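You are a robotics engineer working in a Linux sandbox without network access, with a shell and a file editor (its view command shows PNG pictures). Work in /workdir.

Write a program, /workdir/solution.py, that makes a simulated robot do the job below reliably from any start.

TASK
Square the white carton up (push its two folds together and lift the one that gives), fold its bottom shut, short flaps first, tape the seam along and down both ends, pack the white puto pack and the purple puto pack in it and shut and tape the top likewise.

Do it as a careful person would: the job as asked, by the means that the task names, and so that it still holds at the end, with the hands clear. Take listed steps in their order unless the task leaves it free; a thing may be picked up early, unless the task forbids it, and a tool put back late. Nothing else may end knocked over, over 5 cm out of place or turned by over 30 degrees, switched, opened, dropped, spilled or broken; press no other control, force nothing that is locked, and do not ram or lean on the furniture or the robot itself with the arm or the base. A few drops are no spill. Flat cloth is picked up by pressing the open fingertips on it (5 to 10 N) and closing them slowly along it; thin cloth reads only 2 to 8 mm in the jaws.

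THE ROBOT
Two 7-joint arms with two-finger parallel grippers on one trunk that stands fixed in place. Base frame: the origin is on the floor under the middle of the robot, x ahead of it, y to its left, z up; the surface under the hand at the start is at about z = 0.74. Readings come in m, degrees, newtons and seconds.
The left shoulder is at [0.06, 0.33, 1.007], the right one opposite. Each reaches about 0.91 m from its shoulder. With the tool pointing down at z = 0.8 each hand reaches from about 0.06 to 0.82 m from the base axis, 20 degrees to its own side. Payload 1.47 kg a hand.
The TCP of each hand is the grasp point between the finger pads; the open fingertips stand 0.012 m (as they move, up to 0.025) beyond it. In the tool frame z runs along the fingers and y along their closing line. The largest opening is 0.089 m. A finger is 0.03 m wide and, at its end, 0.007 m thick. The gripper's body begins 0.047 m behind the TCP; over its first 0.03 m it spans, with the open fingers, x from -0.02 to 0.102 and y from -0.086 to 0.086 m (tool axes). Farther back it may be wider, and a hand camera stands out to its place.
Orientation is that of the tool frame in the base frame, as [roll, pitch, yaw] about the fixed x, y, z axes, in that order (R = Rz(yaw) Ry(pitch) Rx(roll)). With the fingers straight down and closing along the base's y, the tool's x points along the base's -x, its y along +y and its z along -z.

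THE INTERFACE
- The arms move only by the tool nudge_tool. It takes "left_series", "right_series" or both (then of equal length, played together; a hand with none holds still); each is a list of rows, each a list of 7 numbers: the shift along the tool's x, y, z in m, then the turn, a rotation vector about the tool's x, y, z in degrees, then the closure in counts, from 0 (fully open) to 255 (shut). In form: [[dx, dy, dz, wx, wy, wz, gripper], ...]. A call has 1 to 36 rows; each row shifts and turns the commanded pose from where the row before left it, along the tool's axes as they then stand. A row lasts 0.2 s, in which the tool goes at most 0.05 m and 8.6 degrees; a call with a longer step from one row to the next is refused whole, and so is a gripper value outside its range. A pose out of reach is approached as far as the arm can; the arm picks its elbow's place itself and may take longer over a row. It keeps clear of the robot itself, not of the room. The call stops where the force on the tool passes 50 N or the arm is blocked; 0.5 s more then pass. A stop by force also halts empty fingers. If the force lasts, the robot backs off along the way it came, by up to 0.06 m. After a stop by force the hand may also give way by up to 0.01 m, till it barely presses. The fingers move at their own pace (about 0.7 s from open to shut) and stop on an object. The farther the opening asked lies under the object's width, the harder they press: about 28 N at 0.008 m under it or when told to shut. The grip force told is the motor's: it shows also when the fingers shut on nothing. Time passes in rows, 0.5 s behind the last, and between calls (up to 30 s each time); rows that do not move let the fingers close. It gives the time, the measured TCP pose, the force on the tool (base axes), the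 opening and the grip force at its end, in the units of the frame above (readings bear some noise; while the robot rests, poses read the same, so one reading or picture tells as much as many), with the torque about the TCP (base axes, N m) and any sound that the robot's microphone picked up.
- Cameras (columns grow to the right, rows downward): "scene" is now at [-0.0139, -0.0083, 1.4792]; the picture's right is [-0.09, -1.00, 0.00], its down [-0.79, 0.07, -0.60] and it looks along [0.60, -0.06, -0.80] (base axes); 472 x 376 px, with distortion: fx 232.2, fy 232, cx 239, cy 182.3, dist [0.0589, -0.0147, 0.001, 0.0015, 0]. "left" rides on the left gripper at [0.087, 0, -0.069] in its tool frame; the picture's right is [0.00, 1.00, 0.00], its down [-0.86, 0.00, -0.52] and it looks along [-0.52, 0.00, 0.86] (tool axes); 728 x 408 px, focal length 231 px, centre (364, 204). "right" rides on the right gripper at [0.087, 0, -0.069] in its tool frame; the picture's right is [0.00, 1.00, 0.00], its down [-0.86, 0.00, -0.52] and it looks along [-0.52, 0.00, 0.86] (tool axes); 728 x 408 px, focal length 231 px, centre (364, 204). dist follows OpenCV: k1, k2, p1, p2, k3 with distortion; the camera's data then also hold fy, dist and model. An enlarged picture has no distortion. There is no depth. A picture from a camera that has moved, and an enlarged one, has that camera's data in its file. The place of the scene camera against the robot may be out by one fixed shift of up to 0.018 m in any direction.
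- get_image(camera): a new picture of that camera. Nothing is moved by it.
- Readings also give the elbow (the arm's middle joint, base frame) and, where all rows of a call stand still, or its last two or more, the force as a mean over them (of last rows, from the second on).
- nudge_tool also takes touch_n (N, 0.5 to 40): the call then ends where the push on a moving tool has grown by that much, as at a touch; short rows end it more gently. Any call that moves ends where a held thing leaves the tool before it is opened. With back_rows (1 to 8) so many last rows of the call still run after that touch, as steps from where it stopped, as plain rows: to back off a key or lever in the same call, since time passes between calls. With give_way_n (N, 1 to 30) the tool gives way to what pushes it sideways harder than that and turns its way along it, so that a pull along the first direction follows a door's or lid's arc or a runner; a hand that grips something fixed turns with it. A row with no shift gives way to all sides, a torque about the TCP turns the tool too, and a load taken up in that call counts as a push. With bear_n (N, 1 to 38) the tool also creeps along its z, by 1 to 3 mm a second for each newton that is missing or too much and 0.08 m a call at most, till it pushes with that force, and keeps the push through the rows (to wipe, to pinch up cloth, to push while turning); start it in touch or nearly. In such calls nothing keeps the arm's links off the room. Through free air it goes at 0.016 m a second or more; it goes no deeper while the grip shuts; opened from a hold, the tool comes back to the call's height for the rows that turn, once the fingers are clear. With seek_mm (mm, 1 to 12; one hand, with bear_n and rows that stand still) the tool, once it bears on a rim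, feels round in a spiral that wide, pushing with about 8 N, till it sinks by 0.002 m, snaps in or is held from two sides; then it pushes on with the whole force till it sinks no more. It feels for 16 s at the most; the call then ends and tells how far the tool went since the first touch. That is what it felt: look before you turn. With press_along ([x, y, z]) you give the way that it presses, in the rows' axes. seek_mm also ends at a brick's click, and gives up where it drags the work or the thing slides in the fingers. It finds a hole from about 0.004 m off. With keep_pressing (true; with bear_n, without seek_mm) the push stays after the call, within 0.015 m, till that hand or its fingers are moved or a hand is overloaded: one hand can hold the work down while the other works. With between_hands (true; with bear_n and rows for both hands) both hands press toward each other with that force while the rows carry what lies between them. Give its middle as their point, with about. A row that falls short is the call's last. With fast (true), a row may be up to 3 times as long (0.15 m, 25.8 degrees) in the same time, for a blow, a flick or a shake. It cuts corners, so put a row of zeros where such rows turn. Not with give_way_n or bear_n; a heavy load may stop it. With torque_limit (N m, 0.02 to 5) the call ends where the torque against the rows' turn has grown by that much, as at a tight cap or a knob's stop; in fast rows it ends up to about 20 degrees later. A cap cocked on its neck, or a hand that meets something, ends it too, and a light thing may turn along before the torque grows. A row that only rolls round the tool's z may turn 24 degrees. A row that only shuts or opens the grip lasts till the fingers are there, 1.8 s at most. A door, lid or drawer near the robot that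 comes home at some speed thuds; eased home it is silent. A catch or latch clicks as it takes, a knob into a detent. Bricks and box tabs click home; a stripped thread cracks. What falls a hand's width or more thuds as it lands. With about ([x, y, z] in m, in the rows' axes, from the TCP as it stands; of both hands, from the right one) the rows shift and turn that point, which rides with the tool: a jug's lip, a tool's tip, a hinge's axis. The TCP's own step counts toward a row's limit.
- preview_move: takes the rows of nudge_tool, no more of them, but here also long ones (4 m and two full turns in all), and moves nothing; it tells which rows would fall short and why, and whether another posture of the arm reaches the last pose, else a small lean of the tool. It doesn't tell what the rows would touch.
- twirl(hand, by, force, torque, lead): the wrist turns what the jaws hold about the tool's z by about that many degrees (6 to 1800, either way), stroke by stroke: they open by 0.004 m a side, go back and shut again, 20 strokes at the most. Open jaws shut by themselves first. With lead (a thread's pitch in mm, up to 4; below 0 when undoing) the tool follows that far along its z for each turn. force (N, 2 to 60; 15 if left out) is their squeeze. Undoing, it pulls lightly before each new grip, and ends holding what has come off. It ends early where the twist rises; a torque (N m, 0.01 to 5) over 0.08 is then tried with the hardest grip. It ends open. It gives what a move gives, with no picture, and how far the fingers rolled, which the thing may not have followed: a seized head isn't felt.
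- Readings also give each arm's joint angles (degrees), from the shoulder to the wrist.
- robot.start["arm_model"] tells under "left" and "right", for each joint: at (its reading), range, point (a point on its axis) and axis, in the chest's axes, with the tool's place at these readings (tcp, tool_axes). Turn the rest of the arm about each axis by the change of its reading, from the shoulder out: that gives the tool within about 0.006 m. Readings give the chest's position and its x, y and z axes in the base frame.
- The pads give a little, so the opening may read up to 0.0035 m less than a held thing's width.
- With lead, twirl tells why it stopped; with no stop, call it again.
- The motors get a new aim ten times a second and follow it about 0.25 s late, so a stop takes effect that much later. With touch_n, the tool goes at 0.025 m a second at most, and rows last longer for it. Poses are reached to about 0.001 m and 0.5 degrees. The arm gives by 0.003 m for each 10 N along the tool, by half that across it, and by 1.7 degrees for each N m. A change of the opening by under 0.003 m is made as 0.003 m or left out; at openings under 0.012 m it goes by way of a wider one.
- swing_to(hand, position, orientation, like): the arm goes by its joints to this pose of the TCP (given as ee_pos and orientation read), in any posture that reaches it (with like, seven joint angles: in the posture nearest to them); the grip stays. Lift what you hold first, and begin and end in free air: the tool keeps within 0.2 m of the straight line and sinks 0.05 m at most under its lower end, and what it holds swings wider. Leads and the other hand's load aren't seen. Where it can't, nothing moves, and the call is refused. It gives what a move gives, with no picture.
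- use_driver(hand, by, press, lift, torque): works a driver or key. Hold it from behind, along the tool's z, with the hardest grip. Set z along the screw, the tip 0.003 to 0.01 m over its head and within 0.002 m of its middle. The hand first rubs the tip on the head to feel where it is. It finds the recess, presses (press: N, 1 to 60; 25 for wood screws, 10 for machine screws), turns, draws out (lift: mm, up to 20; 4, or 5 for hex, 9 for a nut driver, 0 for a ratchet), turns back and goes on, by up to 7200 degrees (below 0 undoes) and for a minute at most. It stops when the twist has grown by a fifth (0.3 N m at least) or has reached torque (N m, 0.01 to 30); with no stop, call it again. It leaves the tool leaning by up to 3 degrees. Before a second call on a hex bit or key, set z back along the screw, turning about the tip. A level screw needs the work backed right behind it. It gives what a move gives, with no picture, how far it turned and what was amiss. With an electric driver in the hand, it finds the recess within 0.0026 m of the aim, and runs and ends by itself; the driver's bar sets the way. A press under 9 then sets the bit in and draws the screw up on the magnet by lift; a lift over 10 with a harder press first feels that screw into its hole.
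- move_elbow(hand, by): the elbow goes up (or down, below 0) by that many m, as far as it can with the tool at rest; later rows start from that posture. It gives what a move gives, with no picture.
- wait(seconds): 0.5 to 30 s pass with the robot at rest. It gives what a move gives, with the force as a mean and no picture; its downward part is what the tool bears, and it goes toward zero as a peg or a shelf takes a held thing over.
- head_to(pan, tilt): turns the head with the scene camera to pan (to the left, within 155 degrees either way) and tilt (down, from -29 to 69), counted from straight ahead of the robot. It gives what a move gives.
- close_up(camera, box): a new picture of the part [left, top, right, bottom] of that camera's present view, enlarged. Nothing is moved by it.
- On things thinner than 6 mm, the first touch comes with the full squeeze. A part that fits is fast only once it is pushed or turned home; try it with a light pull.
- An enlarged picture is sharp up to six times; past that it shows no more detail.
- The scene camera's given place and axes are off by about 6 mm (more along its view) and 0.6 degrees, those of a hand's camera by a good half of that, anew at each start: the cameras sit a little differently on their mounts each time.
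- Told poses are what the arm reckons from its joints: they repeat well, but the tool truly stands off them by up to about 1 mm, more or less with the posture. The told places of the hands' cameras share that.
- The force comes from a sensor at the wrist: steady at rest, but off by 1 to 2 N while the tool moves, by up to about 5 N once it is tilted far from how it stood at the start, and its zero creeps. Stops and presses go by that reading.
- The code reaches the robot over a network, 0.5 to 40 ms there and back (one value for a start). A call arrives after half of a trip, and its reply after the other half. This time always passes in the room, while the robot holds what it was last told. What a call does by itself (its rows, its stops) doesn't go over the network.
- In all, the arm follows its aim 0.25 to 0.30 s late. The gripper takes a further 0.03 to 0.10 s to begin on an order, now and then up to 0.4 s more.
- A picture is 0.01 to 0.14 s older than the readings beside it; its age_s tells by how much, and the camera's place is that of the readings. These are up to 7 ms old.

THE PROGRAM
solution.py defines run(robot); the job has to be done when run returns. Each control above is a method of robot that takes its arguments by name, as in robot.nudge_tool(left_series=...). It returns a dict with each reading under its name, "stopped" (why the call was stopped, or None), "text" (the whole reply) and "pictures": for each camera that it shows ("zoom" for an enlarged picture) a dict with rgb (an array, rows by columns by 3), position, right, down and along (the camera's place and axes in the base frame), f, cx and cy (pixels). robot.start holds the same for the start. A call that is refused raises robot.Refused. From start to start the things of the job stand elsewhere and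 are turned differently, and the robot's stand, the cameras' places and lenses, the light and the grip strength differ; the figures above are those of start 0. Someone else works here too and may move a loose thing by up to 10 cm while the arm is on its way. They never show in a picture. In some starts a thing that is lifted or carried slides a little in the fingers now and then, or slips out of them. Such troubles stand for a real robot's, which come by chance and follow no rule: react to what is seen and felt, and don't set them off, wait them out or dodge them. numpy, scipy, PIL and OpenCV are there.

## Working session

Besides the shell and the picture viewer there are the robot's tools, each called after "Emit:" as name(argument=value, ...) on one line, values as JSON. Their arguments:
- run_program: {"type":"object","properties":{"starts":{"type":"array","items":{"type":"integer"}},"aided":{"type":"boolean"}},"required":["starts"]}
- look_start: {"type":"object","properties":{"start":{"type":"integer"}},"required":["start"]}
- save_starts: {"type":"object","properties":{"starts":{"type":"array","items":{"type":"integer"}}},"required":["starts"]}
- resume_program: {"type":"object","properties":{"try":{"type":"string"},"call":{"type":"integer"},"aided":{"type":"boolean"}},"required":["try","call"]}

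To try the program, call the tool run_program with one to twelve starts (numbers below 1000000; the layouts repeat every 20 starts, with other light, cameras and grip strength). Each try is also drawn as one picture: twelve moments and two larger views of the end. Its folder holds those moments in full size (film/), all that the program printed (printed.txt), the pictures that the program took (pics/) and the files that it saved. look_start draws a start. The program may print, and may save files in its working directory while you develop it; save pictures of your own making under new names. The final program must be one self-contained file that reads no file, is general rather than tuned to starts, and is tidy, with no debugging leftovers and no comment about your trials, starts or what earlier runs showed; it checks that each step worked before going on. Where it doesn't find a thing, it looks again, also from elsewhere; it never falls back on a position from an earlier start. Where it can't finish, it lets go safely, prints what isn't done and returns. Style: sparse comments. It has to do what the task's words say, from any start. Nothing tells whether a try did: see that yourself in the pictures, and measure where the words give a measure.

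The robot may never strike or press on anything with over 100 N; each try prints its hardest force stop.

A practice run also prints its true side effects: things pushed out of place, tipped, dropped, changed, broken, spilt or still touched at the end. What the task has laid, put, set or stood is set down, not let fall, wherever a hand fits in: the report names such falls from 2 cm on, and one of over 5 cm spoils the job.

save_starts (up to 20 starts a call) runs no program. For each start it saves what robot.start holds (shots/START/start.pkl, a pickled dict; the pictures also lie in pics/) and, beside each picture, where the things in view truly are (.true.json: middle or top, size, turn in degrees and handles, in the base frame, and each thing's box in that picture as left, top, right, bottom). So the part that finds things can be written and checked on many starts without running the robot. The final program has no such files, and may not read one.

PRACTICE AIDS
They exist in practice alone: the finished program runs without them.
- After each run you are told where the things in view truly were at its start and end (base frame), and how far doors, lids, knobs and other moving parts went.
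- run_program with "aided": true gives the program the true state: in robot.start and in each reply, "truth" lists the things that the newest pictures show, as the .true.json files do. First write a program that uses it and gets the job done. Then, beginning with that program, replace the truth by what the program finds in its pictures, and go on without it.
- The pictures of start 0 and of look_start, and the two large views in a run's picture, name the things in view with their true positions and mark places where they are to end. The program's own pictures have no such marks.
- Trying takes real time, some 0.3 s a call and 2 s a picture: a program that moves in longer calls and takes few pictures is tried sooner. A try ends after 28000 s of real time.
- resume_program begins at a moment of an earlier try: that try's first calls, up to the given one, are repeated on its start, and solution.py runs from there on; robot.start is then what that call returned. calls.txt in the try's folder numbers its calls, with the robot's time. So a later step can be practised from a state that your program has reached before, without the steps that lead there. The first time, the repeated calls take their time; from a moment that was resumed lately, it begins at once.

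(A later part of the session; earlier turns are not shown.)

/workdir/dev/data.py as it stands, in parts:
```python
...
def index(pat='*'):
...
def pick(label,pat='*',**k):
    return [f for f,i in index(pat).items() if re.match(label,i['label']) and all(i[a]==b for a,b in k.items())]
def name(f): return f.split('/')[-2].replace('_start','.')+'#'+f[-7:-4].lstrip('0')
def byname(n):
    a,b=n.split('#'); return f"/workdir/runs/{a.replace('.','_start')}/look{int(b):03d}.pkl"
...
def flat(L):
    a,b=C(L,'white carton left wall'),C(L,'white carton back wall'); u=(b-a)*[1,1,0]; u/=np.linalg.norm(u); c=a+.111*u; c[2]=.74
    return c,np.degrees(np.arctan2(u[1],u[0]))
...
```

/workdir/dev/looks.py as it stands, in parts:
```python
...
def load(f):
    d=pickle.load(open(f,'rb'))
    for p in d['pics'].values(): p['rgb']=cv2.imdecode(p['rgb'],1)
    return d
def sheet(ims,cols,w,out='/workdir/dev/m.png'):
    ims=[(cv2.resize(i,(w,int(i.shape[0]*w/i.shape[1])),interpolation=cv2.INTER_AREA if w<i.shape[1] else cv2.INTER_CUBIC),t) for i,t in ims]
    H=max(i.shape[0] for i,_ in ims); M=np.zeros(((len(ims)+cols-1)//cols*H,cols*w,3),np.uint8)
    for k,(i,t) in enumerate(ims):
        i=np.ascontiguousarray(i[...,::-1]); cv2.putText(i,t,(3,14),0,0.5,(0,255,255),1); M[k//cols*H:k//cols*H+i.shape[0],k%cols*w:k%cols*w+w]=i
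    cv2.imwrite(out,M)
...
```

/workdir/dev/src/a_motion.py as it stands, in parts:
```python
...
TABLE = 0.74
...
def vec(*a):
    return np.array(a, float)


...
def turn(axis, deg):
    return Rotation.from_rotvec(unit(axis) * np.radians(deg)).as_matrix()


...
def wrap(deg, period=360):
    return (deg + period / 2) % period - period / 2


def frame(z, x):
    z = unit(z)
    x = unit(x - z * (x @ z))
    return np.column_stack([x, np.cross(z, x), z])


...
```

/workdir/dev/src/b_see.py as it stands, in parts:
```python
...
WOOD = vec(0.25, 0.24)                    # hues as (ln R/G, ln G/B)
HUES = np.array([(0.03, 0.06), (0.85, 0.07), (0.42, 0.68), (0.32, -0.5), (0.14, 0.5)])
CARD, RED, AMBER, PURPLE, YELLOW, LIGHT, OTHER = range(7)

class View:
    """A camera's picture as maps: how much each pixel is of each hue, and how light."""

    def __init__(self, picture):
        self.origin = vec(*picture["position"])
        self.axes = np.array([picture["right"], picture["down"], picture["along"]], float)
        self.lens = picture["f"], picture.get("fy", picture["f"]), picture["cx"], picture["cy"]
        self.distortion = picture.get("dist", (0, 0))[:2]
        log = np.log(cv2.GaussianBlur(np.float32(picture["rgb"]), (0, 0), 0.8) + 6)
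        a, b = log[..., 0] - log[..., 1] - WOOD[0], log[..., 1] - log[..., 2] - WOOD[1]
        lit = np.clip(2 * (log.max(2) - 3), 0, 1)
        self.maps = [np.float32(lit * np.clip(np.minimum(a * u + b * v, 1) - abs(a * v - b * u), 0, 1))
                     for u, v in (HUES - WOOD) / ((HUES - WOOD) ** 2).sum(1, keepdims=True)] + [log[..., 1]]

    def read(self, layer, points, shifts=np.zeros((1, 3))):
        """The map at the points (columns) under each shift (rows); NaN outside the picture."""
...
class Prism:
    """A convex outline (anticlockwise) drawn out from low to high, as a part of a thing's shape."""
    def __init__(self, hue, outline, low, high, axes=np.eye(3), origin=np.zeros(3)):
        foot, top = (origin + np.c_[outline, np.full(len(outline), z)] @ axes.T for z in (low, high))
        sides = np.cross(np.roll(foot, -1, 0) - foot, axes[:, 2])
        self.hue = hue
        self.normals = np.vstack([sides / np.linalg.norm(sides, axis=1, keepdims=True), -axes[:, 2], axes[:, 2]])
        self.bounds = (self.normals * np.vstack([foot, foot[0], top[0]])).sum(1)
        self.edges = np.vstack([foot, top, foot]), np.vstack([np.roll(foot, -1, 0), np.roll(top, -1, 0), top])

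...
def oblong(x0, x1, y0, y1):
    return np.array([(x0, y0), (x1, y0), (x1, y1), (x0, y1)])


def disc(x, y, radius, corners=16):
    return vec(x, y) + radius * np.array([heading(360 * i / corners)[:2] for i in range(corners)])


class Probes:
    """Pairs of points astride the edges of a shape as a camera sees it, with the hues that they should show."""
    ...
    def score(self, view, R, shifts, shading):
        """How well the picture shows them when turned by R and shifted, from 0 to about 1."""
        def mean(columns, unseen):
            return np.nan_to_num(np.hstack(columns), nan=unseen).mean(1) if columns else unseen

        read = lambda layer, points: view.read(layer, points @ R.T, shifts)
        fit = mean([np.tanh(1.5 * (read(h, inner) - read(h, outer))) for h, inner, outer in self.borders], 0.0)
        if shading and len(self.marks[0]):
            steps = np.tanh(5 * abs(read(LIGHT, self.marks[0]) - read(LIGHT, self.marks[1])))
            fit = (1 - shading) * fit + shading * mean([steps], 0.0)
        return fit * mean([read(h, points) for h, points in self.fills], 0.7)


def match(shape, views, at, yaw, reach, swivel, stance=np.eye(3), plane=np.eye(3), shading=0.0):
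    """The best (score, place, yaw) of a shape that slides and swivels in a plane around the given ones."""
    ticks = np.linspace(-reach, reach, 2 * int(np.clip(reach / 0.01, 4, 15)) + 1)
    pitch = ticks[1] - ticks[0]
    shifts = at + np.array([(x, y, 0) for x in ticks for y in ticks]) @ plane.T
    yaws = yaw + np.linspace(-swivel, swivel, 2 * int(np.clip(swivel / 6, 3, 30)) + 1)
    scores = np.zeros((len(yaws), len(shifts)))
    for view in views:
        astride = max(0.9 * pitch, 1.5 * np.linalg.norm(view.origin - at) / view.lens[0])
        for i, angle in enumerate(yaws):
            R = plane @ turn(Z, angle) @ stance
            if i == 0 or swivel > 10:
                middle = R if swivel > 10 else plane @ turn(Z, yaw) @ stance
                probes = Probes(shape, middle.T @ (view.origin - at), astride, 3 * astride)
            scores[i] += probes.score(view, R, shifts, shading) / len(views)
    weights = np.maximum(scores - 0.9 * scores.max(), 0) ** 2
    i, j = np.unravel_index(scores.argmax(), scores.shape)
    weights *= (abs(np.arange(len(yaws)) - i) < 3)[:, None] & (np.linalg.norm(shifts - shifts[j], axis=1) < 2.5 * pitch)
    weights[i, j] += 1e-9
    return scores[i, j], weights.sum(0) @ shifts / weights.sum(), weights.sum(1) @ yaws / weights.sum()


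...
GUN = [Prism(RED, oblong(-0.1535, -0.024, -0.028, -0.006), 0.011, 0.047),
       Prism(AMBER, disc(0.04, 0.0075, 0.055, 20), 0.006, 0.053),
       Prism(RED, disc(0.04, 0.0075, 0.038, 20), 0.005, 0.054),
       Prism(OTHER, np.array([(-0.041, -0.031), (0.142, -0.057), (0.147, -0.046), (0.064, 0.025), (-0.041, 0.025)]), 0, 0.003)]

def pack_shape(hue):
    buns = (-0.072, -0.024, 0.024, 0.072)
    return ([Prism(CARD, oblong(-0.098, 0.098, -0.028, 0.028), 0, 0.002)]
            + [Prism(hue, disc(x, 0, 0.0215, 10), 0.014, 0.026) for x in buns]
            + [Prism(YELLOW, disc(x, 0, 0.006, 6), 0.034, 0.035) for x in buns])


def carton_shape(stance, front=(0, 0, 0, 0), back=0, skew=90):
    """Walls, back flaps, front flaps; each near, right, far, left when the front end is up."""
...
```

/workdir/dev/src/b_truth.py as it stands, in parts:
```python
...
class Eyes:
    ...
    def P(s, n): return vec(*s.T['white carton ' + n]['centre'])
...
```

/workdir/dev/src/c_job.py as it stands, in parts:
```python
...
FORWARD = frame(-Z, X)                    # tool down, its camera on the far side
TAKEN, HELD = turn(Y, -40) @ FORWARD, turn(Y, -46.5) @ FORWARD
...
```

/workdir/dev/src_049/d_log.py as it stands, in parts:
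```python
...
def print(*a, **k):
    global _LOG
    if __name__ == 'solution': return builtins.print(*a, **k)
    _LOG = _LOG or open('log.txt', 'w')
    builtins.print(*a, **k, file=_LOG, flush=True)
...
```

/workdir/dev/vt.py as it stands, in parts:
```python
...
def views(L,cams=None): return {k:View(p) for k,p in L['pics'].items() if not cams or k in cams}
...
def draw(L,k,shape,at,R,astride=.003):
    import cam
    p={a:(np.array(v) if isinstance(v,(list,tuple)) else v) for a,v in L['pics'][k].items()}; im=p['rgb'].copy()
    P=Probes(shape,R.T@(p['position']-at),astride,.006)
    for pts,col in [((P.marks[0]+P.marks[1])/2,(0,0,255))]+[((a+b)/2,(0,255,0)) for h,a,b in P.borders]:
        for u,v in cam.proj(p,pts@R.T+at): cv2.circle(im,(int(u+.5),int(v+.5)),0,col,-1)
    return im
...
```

```bash
cd /workdir/dev && cat >> src/b_see.py <<'E'


def refine(shape, view, at, yaw, **how):
    fit = 0, at, yaw
    for reach, swivel, shading in ((0.028, 9, 0.1), (0.01, 4, 0.3), (0.004, 1.5, 0.5)):
        fit = match(shape, [view], *fit[1:], reach, swivel, shading=shading, **how)
    return fit


def search(shape, views, xs, ys, swivel, **how):
    """The best match on the table within 0.15 m of any of these places."""
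    return max((match(shape, views, vec(x, y, TABLE), 0, 0.15, swivel, **how) for x in xs for y in ys), key=lambda fit: fit[0])
E
cat > t3.py <<'E'
from vt import *
from multiprocessing import Pool
HUE={'white':CARD,'purple':PURPLE}
def one(f):
    L=load(f); V=views(L); T=L['truth']; o=[name(f)]; vs=list(V.values()); t=time.time()
    e=lambda r,c,y,per: f"{r[0]:.2f} {(r[1][0]-c[0])*1000:3.0f} {(r[1][1]-c[1])*1000:3.0f} {wrap(r[2]-y,per):4.1f}"
    if L['label']=='survey':
        c,y=flat(L); sh=carton_shape('lying',skew=2)
        r=match(sh,vs,vec(.48,-.15,.74),0,.3,90); o+=['F',e(r,c,y+90,180)]
        r=match(sh,vs,r[1],r[2],.04,9)
        for k in ('left','right'): o+=[k[0],e(refine(sh,V[k],r[1],r[2]),c,y+90,180)]
        for n in HUE:
            r=search(pack_shape(HUE[n]),vs,(.36,.64),(-.1,.18,.46),90); g=T[n+' puto pack']; o+=['|',n[0],e(r,g['centre'],g['yaw'],180)]
        r=search(GUN,vs,(.36,.64),(-.6,-.32),180); g=T['red tape gun']; o+=['| G',e(r,g['centre'],g['yaw'],360),f'{time.time()-t:.0f}s']
    return ' '.join(o)
if __name__=='__main__':
    with Pool(2) as P: print('\n'.join(P.map(one,pick('survey','057,058,059'))))
E
time python3 t3.py
```

```text
057.20#1 F 0.72  11   8  0.5 l 0.72  -2  -4  0.4 r 0.53   1  -1  0.1 | w 0.37   8  14  0.4 | p 0.27  -4   3 -1.0 | G 0.33  -0   4  4.0 14s
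057.23#1 F 0.73  -6  -1  0.0 l 0.75  -2  -3 -0.1 r 0.69   5   5 -0.4 | w 0.28   5  -3  1.3 | p 0.18 -16  -8 -2.2 | G 0.26 -10  -4 -2.9 16s
057.26#1 F 0.80  -3   1  0.0 l 0.74  -2   1  0.0 r 0.77  -4  10  0.2 | w 0.32  64 -174 -88.0 | p 0.19  -0  19 -1.0 | G 0.34 -10   6  1.4 18s
057.34#1 F 0.70  -5 -12 -0.5 l 0.59   0 -11  0.7 r 0.63  -1  -0  0.3 | w 0.29   8  -6  1.0 | p 0.30   0  -8  1.0 | G 0.27   6 -20  3.6 17s
058.22#1 F 0.48  -0 -16  0.6 l 0.57  -4 -11  0.7 r 0.40  -0  -5 -0.2 | w 0.24  13 -145 -23.0 | p 0.21  -1  -5 -0.7 | G 0.26   0 -20  1.3 16s
058.26#1 F 0.79  -3   1  0.0 l 0.74  -2   1 -0.1 r 0.76  -4  10  0.2 | w 0.32  64 -173 -88.0 | p 0.19  -3  19 -0.6 | G 0.35 -10   6  1.8 15s
058.29#1 F 0.58  10 -18 -0.1 l 0.70   0  -6 -0.0 r 0.56   1   0 -0.1 | w 0.25  -1  -3 -0.1 | p 0.19  -4   5  4.0 | G 0.20   2  -6  4.8 17s
058.31#1 F 0.81  13   8 -0.3 l 0.84   2  -2 -0.1 r 0.72   4   2  0.6 | w 0.27  68 -225 -84.5 | p 0.21   1  -1  5.0 | G 0.27   0   7  3.8 18s
058.32#1 F 0.73  10   3  0.3 l 0.77   2  -6  0.1 r 0.67   4   5  0.3 | w 0.32  85 -195 85.6 | p 0.21   9   5  2.4 | G 0.22   9  13  3.8 19s
058.34#1 F 0.70  -5 -12 -0.5 l 0.59  -1 -12  0.6 r 0.62  -1  -0  0.3 | w 0.29   8  -6  1.0 | p 0.30   0  -8  1.0 | G 0.27   6 -20  3.5 19s
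059.21#1 F 0.77  -1   0  0.0 l 0.71  -1   3  0.0 r 0.62  -6   0 -0.2 | w 0.29 125 -151 -85.0 | p 0.23 -10   3  2.0 | G 0.20 -10  -9  3.3 18s
059.24#1 F 0.67   9   2  0.7 l 0.71  -1   2 -0.2 r 0.71   3   8  0.3 | w 0.32   9   2 -0.9 | p 0.16  16  -3  2.0 | G 0.24   2  -6 16.7 19s
059.25#1 F 0.52  -5 -12 -2.0 l 0.68  -7  -7 -0.3 r 0.52  -1  -5 -0.2 | w 0.22 -123 -134 -18.6 | p 0.27   2  -7 -2.9 | G 0.22  -2 -14  5.2 18s
059.27#1 F 0.74   0  10  1.0 l 0.73  -2  -3 -0.2 r 0.64   2   7  0.3 | w 0.28 158 -221 82.0 | p 0.14   7  21  1.0 | G 0.21  52   9 85.9 19s
059.28#1 F 0.68  -2   7 -0.4 l 0.67   1   5 -0.4 r 0.51  -2   2 -0.8 | w 0.27   9  21  1.0 | p 0.24   4  10  3.0 | G 0.33  -1  25  3.0 21s
059.30#1 F 0.77   0   0 -0.5 l 0.74   5  -5 -0.8 r 0.64  10   2 -0.0 | w 0.32 128 -213 82.0 | p 0.14  17  18 -2.4 | G 0.29   3   4  0.8 19s
059.33#1 F 0.65  -0 -10  0.6 l 0.70  -0  -6  0.0 r 0.68   1  -2  0.2 | w 0.22   5 -147 -15.3 | p 0.12   4   3 -1.2 | G 0.29   2  -9  4.0 20s
059.35#1 F 0.74  -3   2  0.9 l 0.84  -2  -6 -0.2 r 0.78  -4   6 -0.1 | w 0.26 128 -186 80.8 | p 0.20   1   7 -5.0 | G 0.21  20   4  4.1 20s
059.36#1 F 0.77  -1   0  0.1 l 0.80  -3  -1  0.1 r 0.77   0   9  0.2 | w 0.29 -136 -179 -88.0 | p 0.17   1  -6  1.0 | G 0.23 -10   6  7.5 20s
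059.37#1 F 0.70  -5 -17 -0.1 l 0.66  -3 -10 -0.3 r 0.52   1  -1 -0.0 | w 0.34 138 -206 83.2 | p 0.26   2  -5  0.0 | G 0.28  -7 -24  1.8 21s
059.38#1 F 0.75  -4   2  0.1 l 0.79  -4   1  0.3 r 0.69  -3   8 -0.0 | w 0.30  64 -175 75.0 | p 0.18  -5  10 -2.0 | G 0.32  -9  14  3.9 19s
059.39#1 F 0.76   8   3  1.9 l 0.79  -3   3 -0.3 r 0.71   5  -1  0.1 | w 0.33   2  -2 -1.3 | p 0.11  -4  10 -2.0 | G 0.32  -9  13  2.0 20s
real	3m42.886s
user	6m33.134s
sys	0m0.926s
```

```bash
cd /workdir/dev && python3 - <<'E'
s=open('src/b_see.py').read()
a=s.index("        def mean(columns"); b=s.index("def match(")
s=s[:a]+'''        read = lambda layer, points: view.read(layer, points @ R.T, shifts)
        if not self.borders:
            return 0.0
        fit = np.prod([np.maximum(np.nan_to_num(np.tanh(1.5 * (read(h, inner) - read(h, outer)))).mean(1), 0) + 0.01
                       for h, inner, outer in self.borders], 0) ** (1 / len(self.borders))
        if shading:
            steps = np.tanh(5 * abs(read(LIGHT, self.marks[0]) - read(LIGHT, self.marks[1])))
            fit = (1 - shading) * fit + shading * np.nan_to_num(steps).mean(1)
        if self.fills:
            fit = fit * np.nan_to_num(np.hstack([read(h, points) for h, points in self.fills]), nan=0.7).mean(1)
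        return fit


'''+s[b:]
s=s.replace('''    def __init__(self, picture):
        self.origin = vec(*picture["position"])''','''    def __init__(self, picture, shift=0):
        self.origin = vec(*picture["position"]) + shift''')
open('src/b_see.py','w').write(s)
E
cat > t3.py <<'E'
from vt import *
from multiprocessing import Pool
HUE={'white':CARD,'purple':PURPLE}
def one(f):
    L=load(f); V=views(L); T=L['truth']; o=[name(f)]; vs=list(V.values()); t=time.time()
    e=lambda r,c,y,per: f"{r[0]:.2f} {(r[1][0]-c[0])*1000:3.0f} {(r[1][1]-c[1])*1000:3.0f} {wrap(r[2]-y,per):4.1f}"
    c,y=flat(L); sh=carton_shape('lying',skew=2)
    F={k:refine(sh,V[k],c,y+90) for k in V}
    V['scene'].origin+=(F['left'][1]+F['right'][1])/2-F['scene'][1]
    for n in HUE:
        r=search(pack_shape(HUE[n]),vs,(.36,.64),(-.1,.18,.46),90); g=T[n+' puto pack']; o+=['|',n[0],e(r,g['centre'],g['yaw'],180)]
    r=search(GUN,vs,(.36,.64),(-.6,-.32),180); g=T['red tape gun']; o+=['| G',e(r,g['centre'],g['yaw'],360),f'{time.time()-t:.0f}s']
    return ' '.join(o)
if __name__=='__main__':
    with Pool(2) as P: print('\n'.join(P.map(one,pick('survey','057_start20,057_start23,058,059'))))
E
time python3 t3.py
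```

```text
057.20#1 | w 0.14  -5  -6 -2.0 | p 0.16  -4   3 -1.0 | G 0.35  -6   0  5.1 16s
057.23#1 | w 0.15   6  -6  4.5 | p 0.11   9  12 -9.0 | G 0.36   0  -3  2.6 18s
058.22#1 | w 0.15   3  -5  0.8 | p 0.15  -1  -3  1.0 | G 0.30  -0 -10  0.4 17s
058.26#1 | w 0.11  -6   0  0.1 | p 0.13  -6  19  5.0 | G 0.32 -10   6  1.5 16s
058.29#1 | w 0.10 -12  17 -25.0 | p 0.12  -4  -5  4.0 | G 0.32  -2  -6  4.6 16s
058.31#1 | w 0.15   8  -6  4.0 | p 0.16   1  -1  5.0 | G 0.30  -2  -1  4.8 17s
058.32#1 | w 0.12   5  -8  3.0 | p 0.11   2  -5  2.5 | G 0.29   6   0  1.5 17s
058.34#1 | w 0.12  -8  -0 -2.5 | p 0.15   0   1  1.0 | G 0.29  -3 -12  1.5 18s
059.21#1 | w 0.14   5   3  5.0 | p 0.12   0   3  0.6 | G 0.29 -10  11  5.0 17s
059.24#1 | w 0.17  -4   2 -1.0 | p 0.11  46  27 -4.0 | G 0.33  -4  -3  7.6 17s
059.25#1 | w 0.14  -3   0  3.3 | p 0.13  -8  -7  2.9 | G 0.29 -12  -4  2.1 17s
059.27#1 | w 0.10  -1 -10  4.0 | p 0.10  -3   9  1.0 | G 0.34  -8   9  3.5 17s
059.28#1 | w 0.13   4   2 -0.4 | p 0.12   5   5  2.7 | G 0.33  -1   7  3.0 14s
059.30#1 | w 0.16   8   0 -2.0 | p 0.06   7   6  5.5 | G 0.35   3 -11  3.1 15s
059.33#1 | w 0.12  -3  -5  2.6 | p 0.08  -3  -1 -9.0 | G 0.36   2 -10  3.9 17s
059.35#1 | w 0.16  -2 -11 -3.0 | p 0.08  -5  -3  1.9 | G 0.32  -8  -5  3.4 18s
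059.36#1 | w 0.10  -6  -3 -4.2 | p 0.08   1  -6  1.0 | G 0.28 -10  13  6.0 14s
059.37#1 | w 0.12  -2  -1 -5.2 | p 0.14   5  -5 -0.0 | G 0.32  -7 -14  2.8 12s
059.38#1 | w 0.14  -5  -3  2.7 | p 0.06  -5   0  1.8 | G 0.33 -10  14  4.8 19s
059.39#1 | w 0.22   2  -3  1.5 | p 0.06  46 -10  4.0 | G 0.29  -9   3  2.2 17s
real	3m4.009s
user	5m26.707s
sys	0m0.777s
```

```bash
cd /workdir/dev && python3 - <<'E'
s=open('src/b_see.py').read()
s=s.replace('''+ [log[..., 1]]
''','''+ [log[..., 1]]
        self.maps[YELLOW] = cv2.dilate(self.maps[YELLOW], np.ones((5, 5)))
''')
s=s.replace('''            + [Prism(YELLOW, disc(x, 0, 0.006, 6), 0.034, 0.035) for x in buns])''','''            + [Prism(YELLOW, disc(x, 0, 0.01, 6), 0.034, 0.035) for x in buns if hue == CARD])''')
open('src/b_see.py','w').write(s)
E
cat > t4.py <<'E'
from vt import *
from multiprocessing import Pool
HUE={'white':CARD,'purple':PURPLE}
FLIP=np.diag([1.,-1,-1])
def one(f):
    rng=np.random.default_rng(len(f)+int(f[-7:-4]))
    L=load(f); V=list(views(L).values()); T=L['truth']; n=L['label'].split()[-1]
    g=T['red tape gun' if n=='gun' else n+' puto pack']; c=vec(*g['centre'][:2],.74); y=g['yaw']
    if g.get('tilt',0)>5: return
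    sh,per=(GUN,360) if n=='gun' else (pack_shape(HUE[n]),180)
    r=match(sh,V,c+rng.uniform(-.08,.08,3)*[1,1,0],rng.uniform(-90,90),.15,per/2); q=refine(sh,V[0],r[1],r[2])
    R=turn(Z,y); e=R.T@(q[1]-c)*1000
    fp=max((refine(sh,V[0],*match(sh,V,c+d,0,.15,per/2)[1:]) for d in (vec(0,.25,0),vec(0,-.25,0))),key=lambda a:a[0]*(np.linalg.norm(a[1]-c)>.12))
    return name(f),n,[r[0],q[0],e[0],e[1],wrap(q[2]-y,per),fp[0]]
if __name__=='__main__':
    with Pool(2) as P: R=[r for r in P.map(one,pick('pack|gun','058,059')[::2]) if r]
    for n in ('white','purple','gun'):
        A=np.array([r[2] for r in R if r[1]==n]); print(n,len(A),'\n min',A.min(0),'\n med',np.median(A,0),'\n max',A.max(0),'\n sd',A.std(0))
    for r in R:
        if max(map(abs,r[2][2:5]))>8: print(r[0],r[1],np.round(r[2],2))
E
time python3 t4.py
```

```text
white 28 
 min [ 0.3    0.213 -7.126 -6.561 -1.317  0.064] 
 med [ 0.412  0.293 -0.748 -1.154  0.155  0.141] 
 max [0.616 0.346 8.713 3.983 1.663 0.21 ] 
 sd [0.088 0.03  4.571 2.999 0.737 0.033]
purple 12 
 min [ 0.291  0.22  -2.736 -5.199 -1.92   0.039] 
 med [0.35  0.314 1.713 0.144 0.153 0.066] 
 max [ 0.583  0.452 52.179  4.901  0.893  0.133] 
 sd [ 0.081  0.063 18.957  2.816  0.739  0.03 ]
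gun 29 
 min [   0.133    0.177  -10.438  -26.124 -161.155    0.015] 
 med [ 0.388  0.326  0.092 -0.305  1.698  0.042] 
 max [  0.521   0.537  70.25   40.401 132.814   0.07 ] 
 sd [ 0.124  0.087 34.053 14.503 77.293  0.014]
058.26#2 gun [  0.25   0.28 -10.44  -0.3    1.69   0.03]
058.26#43 gun [  0.43   0.32  64.84 -17.91 131.38   0.04]
058.32#19 gun [  0.52   0.39  65.21 -15.11 128.87   0.03]
058.32#54 gun [   0.17    0.22   63.77   40.4  -144.86    0.07]
059.21#43 gun [  0.44   0.4   64.1  -18.56 128.5    0.04]
059.24#2 gun [ 0.13  0.21 -9.34  3.9   2.13  0.04]
059.24#43 gun [  0.42   0.33  50.61 -25.11 105.33   0.04]
059.27#29 white [ 0.4   0.25  8.71 -0.65  1.27  0.13]
059.27#43 gun [  0.39   0.33  54.62 -23.29 105.87   0.04]
059.28#3 purple [ 0.3   0.24 52.18  0.32  0.46  0.09]
059.28#19 gun [  0.45   0.37  69.34 -16.17 132.81   0.07]
059.28#32 purple [ 0.31  0.22 50.45 -0.96 -1.92  0.05]
059.28#48 gun [  0.15   0.18  60.67 -26.12 113.27   0.07]
059.30#19 gun [  0.45   0.41  64.07 -16.45 117.64   0.02]
059.36#43 gun [  0.48   0.31  64.86 -16.98 124.74   0.04]
059.37#43 gun [  0.51   0.37  66.09 -16.67 126.58   0.04]
059.38#18 gun [   0.48    0.33   70.25   26.42 -161.16    0.06]
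059.39#19 gun [  0.45   0.34  69.15 -17.32 127.89   0.03]
real	1m17.470s
user	2m10.284s
sys	0m1.269s
```

```bash
cd /workdir/dev && cat > t5.py <<'E'
from vt import *
import sys
HUE={'white':CARD,'purple':PURPLE}
ims=[]
for nm in sys.argv[1:]:
    L=load(byname(nm)); k=list(L['pics'])[0]; V=View(L['pics'][k]); n=L['label'].split()[-1]
    g=L['truth']['red tape gun' if n=='gun' else n+' puto pack']; c=vec(*g['centre'][:2],.74); y=g['yaw']
    sh=GUN if n=='gun' else pack_shape(HUE[n])
    print(nm,match(sh,[V],c,y,.04,6),c,y)
    m=np.uint8(255*np.dstack([V.maps[i] for i in ((RED,AMBER,CARD) if n=='gun' else (PURPLE,YELLOW,CARD))]))
    ims+=[(draw(L,k,sh,c,turn(Z,y),.002)[0:400,200:530],nm),(m[0:400,200:530],'')]
sheet(ims,4,420)
E
python3 t5.py '059.21#43' '059.24#2' '059.28#3' '059.27#29'
```

```text
059.21#43 (np.float64(0.584496259689331), array([ 0.554, -0.511,  0.74 ]), np.float64(6.231648125004576)) [ 0.564 -0.511  0.74 ] 5.0
059.24#2 (np.float64(0.12634199857711792), array([ 0.531, -0.434,  0.74 ]), np.float64(27.71912690039555)) [ 0.541 -0.434  0.74 ] 27.0
059.28#3 (np.float64(0.3804783523082733), array([0.456, 0.2  , 0.74 ]), np.float64(15.637534972026595)) [0.456 0.2   0.74 ] 15.0
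059.27#29 (np.float64(0.4640592038631439), array([0.451, 0.34 , 0.74 ]), np.float64(-180.87885481076492)) [0.451 0.34  0.74 ] -180.0
```

View /workdir/dev/m.png

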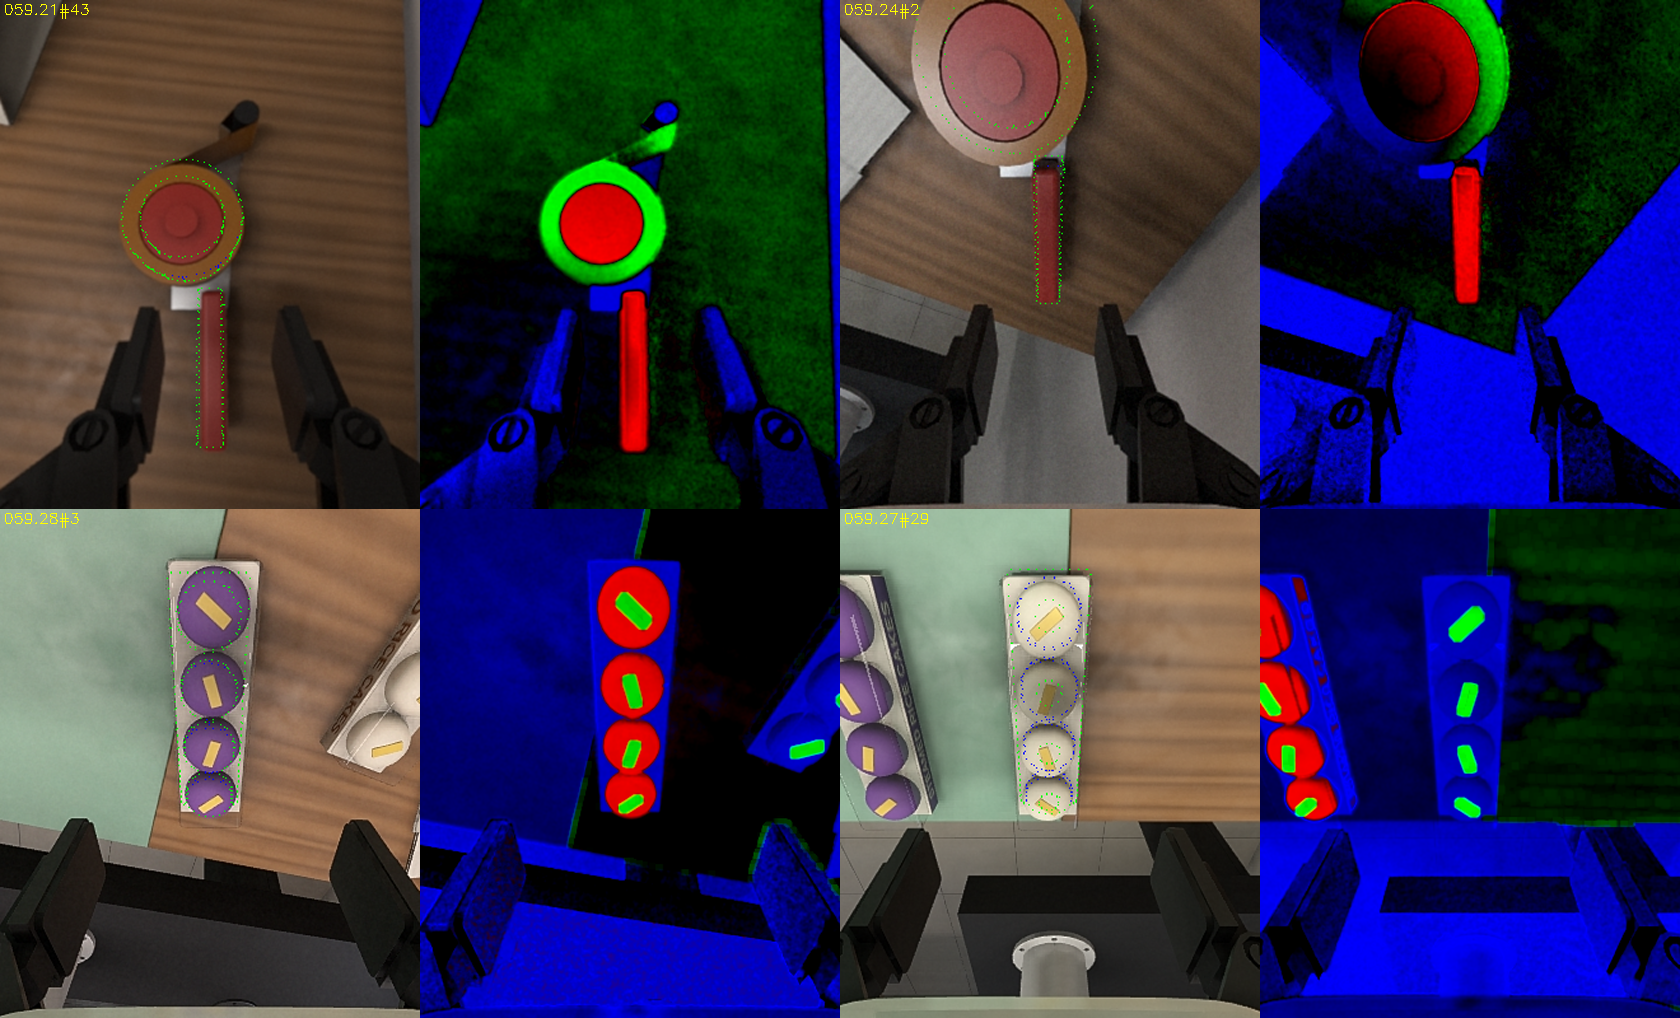

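```bash
cd /workdir/dev && cat > t6.py <<'E'
from vt import *
import sys
def data(lab,nm,step):
    D=[]
    for f in pick(lab,'058,059')[::step]:
        L=load(f); g=L['truth'][nm]
        if g.get('tilt',0)>5: continue
        D.append((View(list(L['pics'].values())[0]),vec(*g['centre'][:2],.74),turn(Z,g['yaw'])))
    return D
sh=np.array([(x,y,0) for x in (-.004,-.002,0,.002,.004) for y in (-.004,-.002,0,.002,.004)])
def val(shape,D): return np.mean([Probes(shape,R.T@(v.origin-c),.002,.006).score(v,R,c+sh,0).max() for v,c,R in D])
def tune(make,p,D):
    p=np.array(p,float); best=val(make(p),D); print('start',best)
    for step in (.003,.003,.002,.001):
        for i in range(len(p)):
            for s in (step,-step):
                q=p.copy(); q[i]+=s; v=val(make(q),D)
                if v>best: best,p=v,q; break
    print(best,p.round(4).tolist())
if sys.argv[1]=='g':
    tune(lambda p:[Prism(RED,oblong(p[0],p[1],p[2],p[3]),p[4],p[5]),Prism(AMBER,disc(p[6],p[7],p[8],20),.005,p[9]),Prism(RED,disc(p[6],p[7],p[10],20),.004,p[9]+.001),GUN[3]],
     [-.1535,-.024,-.028,-.006,.011,.047,.034,.009,.055,.053,.038],data('gun','red tape gun',2))
else:
    tune(lambda p:[Prism(CARD,oblong(-p[0],p[0],-p[1],p[1]),0,p[2])]+[Prism(PURPLE,disc(x*p[3],0,p[4],10),p[5],p[6]) for x in (-3,-1,1,3)],
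     [.098,.028,.012,.024,.0215,.014,.026],data('pack purple','purple puto pack',1))
E
(python3 t6.py g > /tmp/g.txt &  python3 t6.py p; wait; cat /tmp/g.txt)
```

```text
start 0.2576356
0.408938 [0.104, 0.032, 0.01, 0.024, 0.0245, 0.02, 0.023]
start 0.29789737
0.33650094 [-0.1515, -0.027, -0.028, -0.005, 0.018, 0.041, 0.035, 0.011, 0.055, 0.047, 0.038]
```

```bash
cd /workdir/dev && python3 - <<'E'
s=open('src/b_see.py').read()
s=s.replace('''HUES = np.array([(0.03, 0.06), (0.85, 0.07), (0.42, 0.68), (0.32, -0.5), (0.14, 0.5)])
CARD, RED, AMBER, PURPLE, YELLOW, LIGHT, OTHER = range(7)''','''HUES = np.array([(0.03, 0.06), (0.65, 0.07), (0.75, 0.07), (0.41, 0.62), (0.32, -0.5), (0.14, 0.5)])
CARD, HUB, RED, AMBER, PURPLE, YELLOW, LIGHT, OTHER = range(8)''')
a=s.index("GUN = ["); b=s.index("       Prism(OTHER")
s=s[:a]+'''GUN = [Prism(RED, oblong(-0.152, -0.026, -0.028, -0.006), 0.014, 0.044),
       Prism(AMBER, disc(0.035, 0.011, 0.055, 20), 0.005, 0.05),
       Prism(HUB, disc(0.035, 0.011, 0.038, 20), 0.004, 0.051),
'''+s[b:]
s=s.replace("oblong(-0.098, 0.098, -0.028, 0.028), 0, 0.002)","oblong(-0.099, 0.099, -0.029, 0.029), 0, 0.015)").replace("disc(x, 0, 0.0215, 10), 0.014, 0.026","disc(x, 0, 0.023, 10), 0.02, 0.024")
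open('src/b_see.py','w').write(s)
s=open('t4.py').read()
s=s.replace("; q=refine(sh,V[0],r[1],r[2])","; r=match(sh,V,r[1],r[2],.06,10); q=refine(sh,V[0],r[1],r[2])")
open('t4.py','w').write(s)
E
time python3 t4.py
```

```text
white 28 
 min [  0.357   0.244 -10.431  -5.149  -0.862   0.063] 
 med [ 0.551  0.336 -2.044 -0.638 -0.049  0.135] 
 max [0.759 0.411 6.474 3.608 0.996 0.188] 
 sd [0.094 0.038 4.512 2.621 0.44  0.031]
purple 12 
 min [ 0.376  0.354 -2.382 -2.625 -0.812  0.058] 
 med [ 0.482  0.508  0.591 -1.186  0.135  0.104] 
 max [0.558 0.586 5.146 3.286 0.538 0.146] 
 sd [0.06  0.074 2.43  2.095 0.362 0.03 ]
gun 29 
 min [ 0.172  0.288 -5.728 -3.788 -0.856  0.023] 
 med [ 0.421  0.389  1.327  0.088 -0.291  0.045] 
 max [0.574 0.509 6.408 4.379 0.6   0.074] 
 sd [0.108 0.068 2.769 2.048 0.355 0.012]
058.34#5 white [  0.36   0.24 -10.43   3.61  -0.05   0.09]
059.33#35 white [ 0.46  0.31 -8.27 -4.   -0.67  0.13]
real	1m13.564s
user	2m14.052s
sys	0m1.099s
```

```bash
cd /workdir/dev && sed -i 's/self.maps\[YELLOW\] = cv2.dilate(self.maps\[YELLOW\], np.ones((5, 5)))/self.maps[YELLOW] = np.minimum(2 * cv2.GaussianBlur(self.maps[YELLOW], (0, 0), 2), 1)/; s/disc(x, 0, 0.01, 6), 0.034, 0.035/disc(x, 0, 0.008, 6), 0.034, 0.035/' src/b_see.py && sed -i "s/R=turn(Z,y); e=/R=turn(Z,wrap(y-20,180)+20); e=/; s/pick('pack|gun','058,059')\[::2\]/pick('pack white','058,059')/; s/for n in ('white','purple','gun')/for n in ('white',)/" t4.py && python3 t4.py
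```

```text
white 49 
 min [ 0.33   0.247 -8.884 -5.203 -0.834  0.064] 
 med [ 0.509  0.364 -2.828 -0.173  0.     0.145] 
 max [0.692 0.433 3.863 4.382 0.703 0.224] 
 sd [0.093 0.047 3.003 2.784 0.4   0.035]
058.34#4 white [ 0.44  0.27 -8.88 -2.44  0.1   0.07]
```

```bash
cd /workdir/dev && sed -i 's/disc(x, 0, 0.008, 6), 0.034, 0.035/disc(x, 0, 0.008, 6), 0.039, 0.04/' src/b_see.py && cat > t7.py <<'E'
from vt import *
from multiprocessing import Pool
HANDLE = vec(-0.058, -0.017, 0.0294); FORWARD = frame(-Z, X); HELD=turn(Y, -46.5) @ FORWARD
SIDEWAYS=turn(X,90)
def one(f):
    L=load(f); V=View(L['pics']['right']); g=L['truth']['red tape gun']; n=L['now']
    if abs(n['right_finger_gap']-.022)>.004: return
    p=vec(*n['right_ee_pos']); Rt=Rotation.from_euler('xyz',n['right_orientation'],degrees=True).as_matrix(); G=Rt@HELD.T
    how=dict(plane=G@SIDEWAYS,stance=SIDEWAYS.T)
    r=match(GUN,[V],p-G@HANDLE,0,.04,24,**how); q=refine(GUN,V,r[1],r[2],**how)
    R=G@SIDEWAYS@turn(Z,q[2])@SIDEWAYS.T; c=q[1]+.029*R[:,2]; e=G.T@(c-vec(*g['centre']))*1000
    tilt=np.degrees(np.arccos(R[2,2]))
    return name(f),[r[0],q[0],q[2],e[0],e[1],e[2],tilt-g['tilt']]
if __name__=='__main__':
    with Pool(2) as P: R=[r for r in P.map(one,pick('held','057,058,059')) if r]
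    A=np.array([r[1] for r in R]); print(len(A),'score0 score pitch ex ey ez etilt\n min',A.min(0),'\n med',np.median(A,0),'\n max',A.max(0),'\n sd',A.std(0))
    for run in sorted({r[0].split('#')[0] for r in R}):
        B=np.array([r[1] for r in R if r[0].startswith(run+'#')]); print(run,B[:,2].round(0),B[:,3:6].mean(0).round(1),B[:,6].round(0))
E
python3 t7.py
```

```text
89 score0 score pitch ex ey ez etilt
 min [  0.186   0.137 -15.354  -1.209  -1.599 -13.679  -7.159] 
 med [ 0.287  0.248  1.23   4.164 -0.392 -1.471 -0.432] 
 max [ 0.475  0.387 10.076 10.553  1.115  8.567  6.115] 
 sd [0.06  0.053 4.311 3.056 0.56  4.715 2.36 ]
057.20 [-1.  3.  0. -1.  7.  1.] [ 6.2 -0.5  2.5] [-0. -4. -1. -0. -7.  0.]
057.23 [-3. -3.] [2.8 0.1 3.7] [2. 2.]
057.34 [2. 4.] [ 8.  -0.3 -4.1] [ 1. -4.]
058.22 [ 4.  1. -7. -4.  0. -5.] [ 7.3 -0.6 -4.8] [-1. -2.  6.  4. -1.  5.]
058.26 [6. 6. 4. 6. 6. 2.] [  3.   -0.3 -10.2] [-0. -4.  1. -0. -5.  0.]
058.29 [-13. -12. -15.   1.  -2.  -3.] [ 7.6 -0.  -4. ] [-2. -2. -1. -4. -3. -1.]
058.31 [-3.  1. -5. -1.  1. -1.] [ 3.2 -0.3  4.8] [ 2. -2.  4.  1. -2.  1.]
058.32 [-0.  3.  1. -1.  2. -0.] [-0.5 -0.3  3.3] [ 0. -1. -0.  1. -2. -0.]
058.34 [2. 3. 1. 1. 2. 1.] [ 7.1 -0.5 -3.1] [ 1. -4. -1.  0. -3. -1.]
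059.21 [6. 1. 2. 2. 0. 2.] [ 1.6 -0.4  1.3] [ 3. -2. -0.  1. -1. -1.]
059.24 [-1. -1. -0. -0.  0. -0.] [-0.  -0.3 -2.4] [ 1.  2. -0. -1. -1. -1.]
059.25 [ 7. 10.] [ 8.3 -0.4  2. ] [ 1. -3.]
059.27 [-3. -1. -4.] [ 1.5 -0.4 -0.1] [2. 1. 1.]
059.28 [7. 4. 4. 7. 2. 5.] [ 4.  -0.4  0.1] [ 1. -2.  3.  2. -1.  5.]
059.33 [7. 9. 2.] [ 5.  -0.8 -3.4] [ 2. -4. -0.]
059.36 [ 2.  2.  0. -0.  4.  1.] [ 4.3  0.3 -5.4] [ 2. -2. -0.  0. -4. -0.]
059.37 [-0.  2.  1.  1.  1. -1.] [ 2.2 -0.3  1.4] [-1. -3. -1. -1. -2. -0.]
059.38 [8. 7. 7.] [  8.1  -0.6 -11.6] [ 2. -3.  5.]
059.39 [-1.  3.] [ 6.8 -0.1 -3.9] [ 0. -4.]
```

```bash
cd /workdir/dev && cat > t7.py <<'E'
from vt import *
from multiprocessing import Pool
HANDLE = vec(-0.058, -0.017, 0.0294); FORWARD = frame(-Z, X); HELD=turn(Y, -46.5) @ FORWARD
SIDEWAYS=turn(X,90)
def one(f):
    L=load(f); V=View(L['pics']['right']); g=L['truth']['red tape gun']; n=L['now']
    if abs(n['right_finger_gap']-.022)>.004: return
    p=vec(*n['right_ee_pos']); Rt=Rotation.from_euler('xyz',n['right_orientation'],degrees=True).as_matrix(); G=Rt@HELD.T
    how=dict(plane=G@SIDEWAYS,stance=SIDEWAYS.T); at=p-G@HANDLE; a=0
    for reach in (.04,.012,.005,.003):
        s,at,_=match(GUN[1:3],[V],at,a,reach,0,**how)
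        R=G@SIDEWAYS@turn(Z,a)@SIDEWAYS.T; hub=at+R@vec(.035,0,.05); d=G.T@(hub-p)+HANDLE-vec(.035,0,.05)
        a=np.degrees(d[2]/.1); at=hub-G@SIDEWAYS@turn(Z,a)@SIDEWAYS.T@vec(.035,0,.05)
    t=G.T@(vec(*g['centre'])-p)+HANDLE-[0,0,.029]
    flat=abs(G[2,2])>.7; tp=g['tilt']*np.sign(t[2]) if flat else 90-g['tilt']
    return name(f),[s,d[0]*1000,d[2]*1000,t[0]*1000,t[2]*1000,tp]
if __name__=='__main__':
    with Pool(2) as P: R=[r for r in P.map(one,pick('held','057,058,059')) if r]
    A=np.array([r[1] for r in R]); print(A[:,0].min(),np.median(A[:,0]))
    for run in sorted({r[0].split('#')[0] for r in R}):
        B=np.array([r[1] for r in R if r[0].startswith(run+'#')]); f=lambda v:' '.join(f'{x:3.0f}' for x in v)
        print(run,'dz',f(B[:,2]),'| true',f(B[:,4]+B[:,5]*.61),'| pitch',f(B[:,5]),'| ex',f(B[:,1]-B[:,3]))
E
python3 t7.py
```

```text
0.08897332102060318 0.17323516309261322
057.20 dz   8   3   3   9   4   8 | true   2   0   2   3   1   1 | pitch   1  -1   1   1  -1   1 | ex   5   7   7   5   7   5
057.23 dz   4   5 | true   2   1 | pitch   1  -1 | ex   4   4
057.34 dz  -2  -1 | true   1  -0 | pitch   1  -1 | ex   7   7
058.22 dz   2  -5  -7  -5  -3  -5 | true   8   1   2   2   1   2 | pitch   5  -1   2   0  -1   1 | ex   6   9   9   8   8   8
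058.26 dz   3  -3 -11   3  -3 -10 | true   9   4   2  10   4   2 | pitch   6   2   2   6   1   1 | ex   3   5   2   2   6   2
058.29 dz -41 -37 -51  -9  -8  -9 | true -35 -36 -43  -7  -9  -7 | pitch -15 -15 -17  -4  -5  -5 | ex  18  15   9   8   8   7
058.31 dz  11   2  10  10   5  10 | true   2   1   2   2   1   2 | pitch   1  -1   1   1  -1   1 | ex   4   3   4   4   5   4
058.32 dz  10   5   9  11   4   4 | true   2   4   3   3   2   2 | pitch   0   1   1   0  -1   1 | ex  -1  -1   0  -1  -1  -1
058.34 dz  -1  -0  -1  -1  -0  -3 | true   2   1   2   2  -0   1 | pitch   1  -1   1   1  -1   2 | ex   6   7   7   7   7   7
059.21 dz   7   2   2   2   3   2 | true   6  -2   3   3   0   3 | pitch   3  -2   1   1  -1   2 | ex   1   4   4   3   4   3
059.24 dz  -2   1  -3  -2   0  -2 | true   2   1   1   2   1   3 | pitch   0   0   1   1  -1   2 | ex  -0  -0   0   0  -0   0
059.25 dz  12  14 | true  10  10 | pitch   6   6 | ex   6   5
059.27 dz   0  -2  -4 | true   2   1  -4 | pitch   1  -1  -3 | ex   1   3   3
059.28 dz  11   4   4  10   4   4 | true  10   4   3   8   4   3 | pitch   6   1   1   5   0   0 | ex   2   4   5   2   5   4
059.33 dz   6   5   3 | true   8   6   5 | pitch   5   4   2 | ex   4   3   4
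059.36 dz  -1  -2  -2  -2  -3  -1 | true   2   2   3   2   1   4 | pitch   0  -1   1   0  -1   1 | ex   3   4   3   3   4   4
059.37 dz   2   3   2   5   1   0 | true   2   1   2   4   0   1 | pitch   1  -1   1   2  -1   2 | ex   3   3   2   1   4   3
059.38 dz   2  -4  -3 | true   9   7   5 | pitch   6   4   2 | ex   9   8   9
059.39 dz  -1  -2 | true   1   1 | pitch   1  -1 | ex   5   7
```

```bash
cd /workdir/dev && cat > t8.py <<'E'
from vt import *
HANDLE = vec(-0.058, -0.017, 0.0294); FORWARD = frame(-Z, X); HELD=turn(Y, -46.5) @ FORWARD
fs=pick('held','057_start20')[:3]+pick('held','058_start26')[2:3]
ims=[];ms=[]
for f in fs:
    L=load(f); V=View(L['pics']['right']); g=L['truth']['red tape gun']; n=L['now']
    p=vec(*n['right_ee_pos']); Rt=Rotation.from_euler('xyz',n['right_orientation'],degrees=True).as_matrix(); G=Rt@HELD.T
    ims.append((draw(L,'right',GUN,p-G@HANDLE,G,.001)[0:280,160:480],name(f))); ms.append((np.uint8(255*np.dstack([V.maps[i] for i in (HUB,AMBER,CARD)]))[0:280,160:480],''))
sheet(ims+ms,4,420)
E
python3 t8.py
```

```text
(no output)
```

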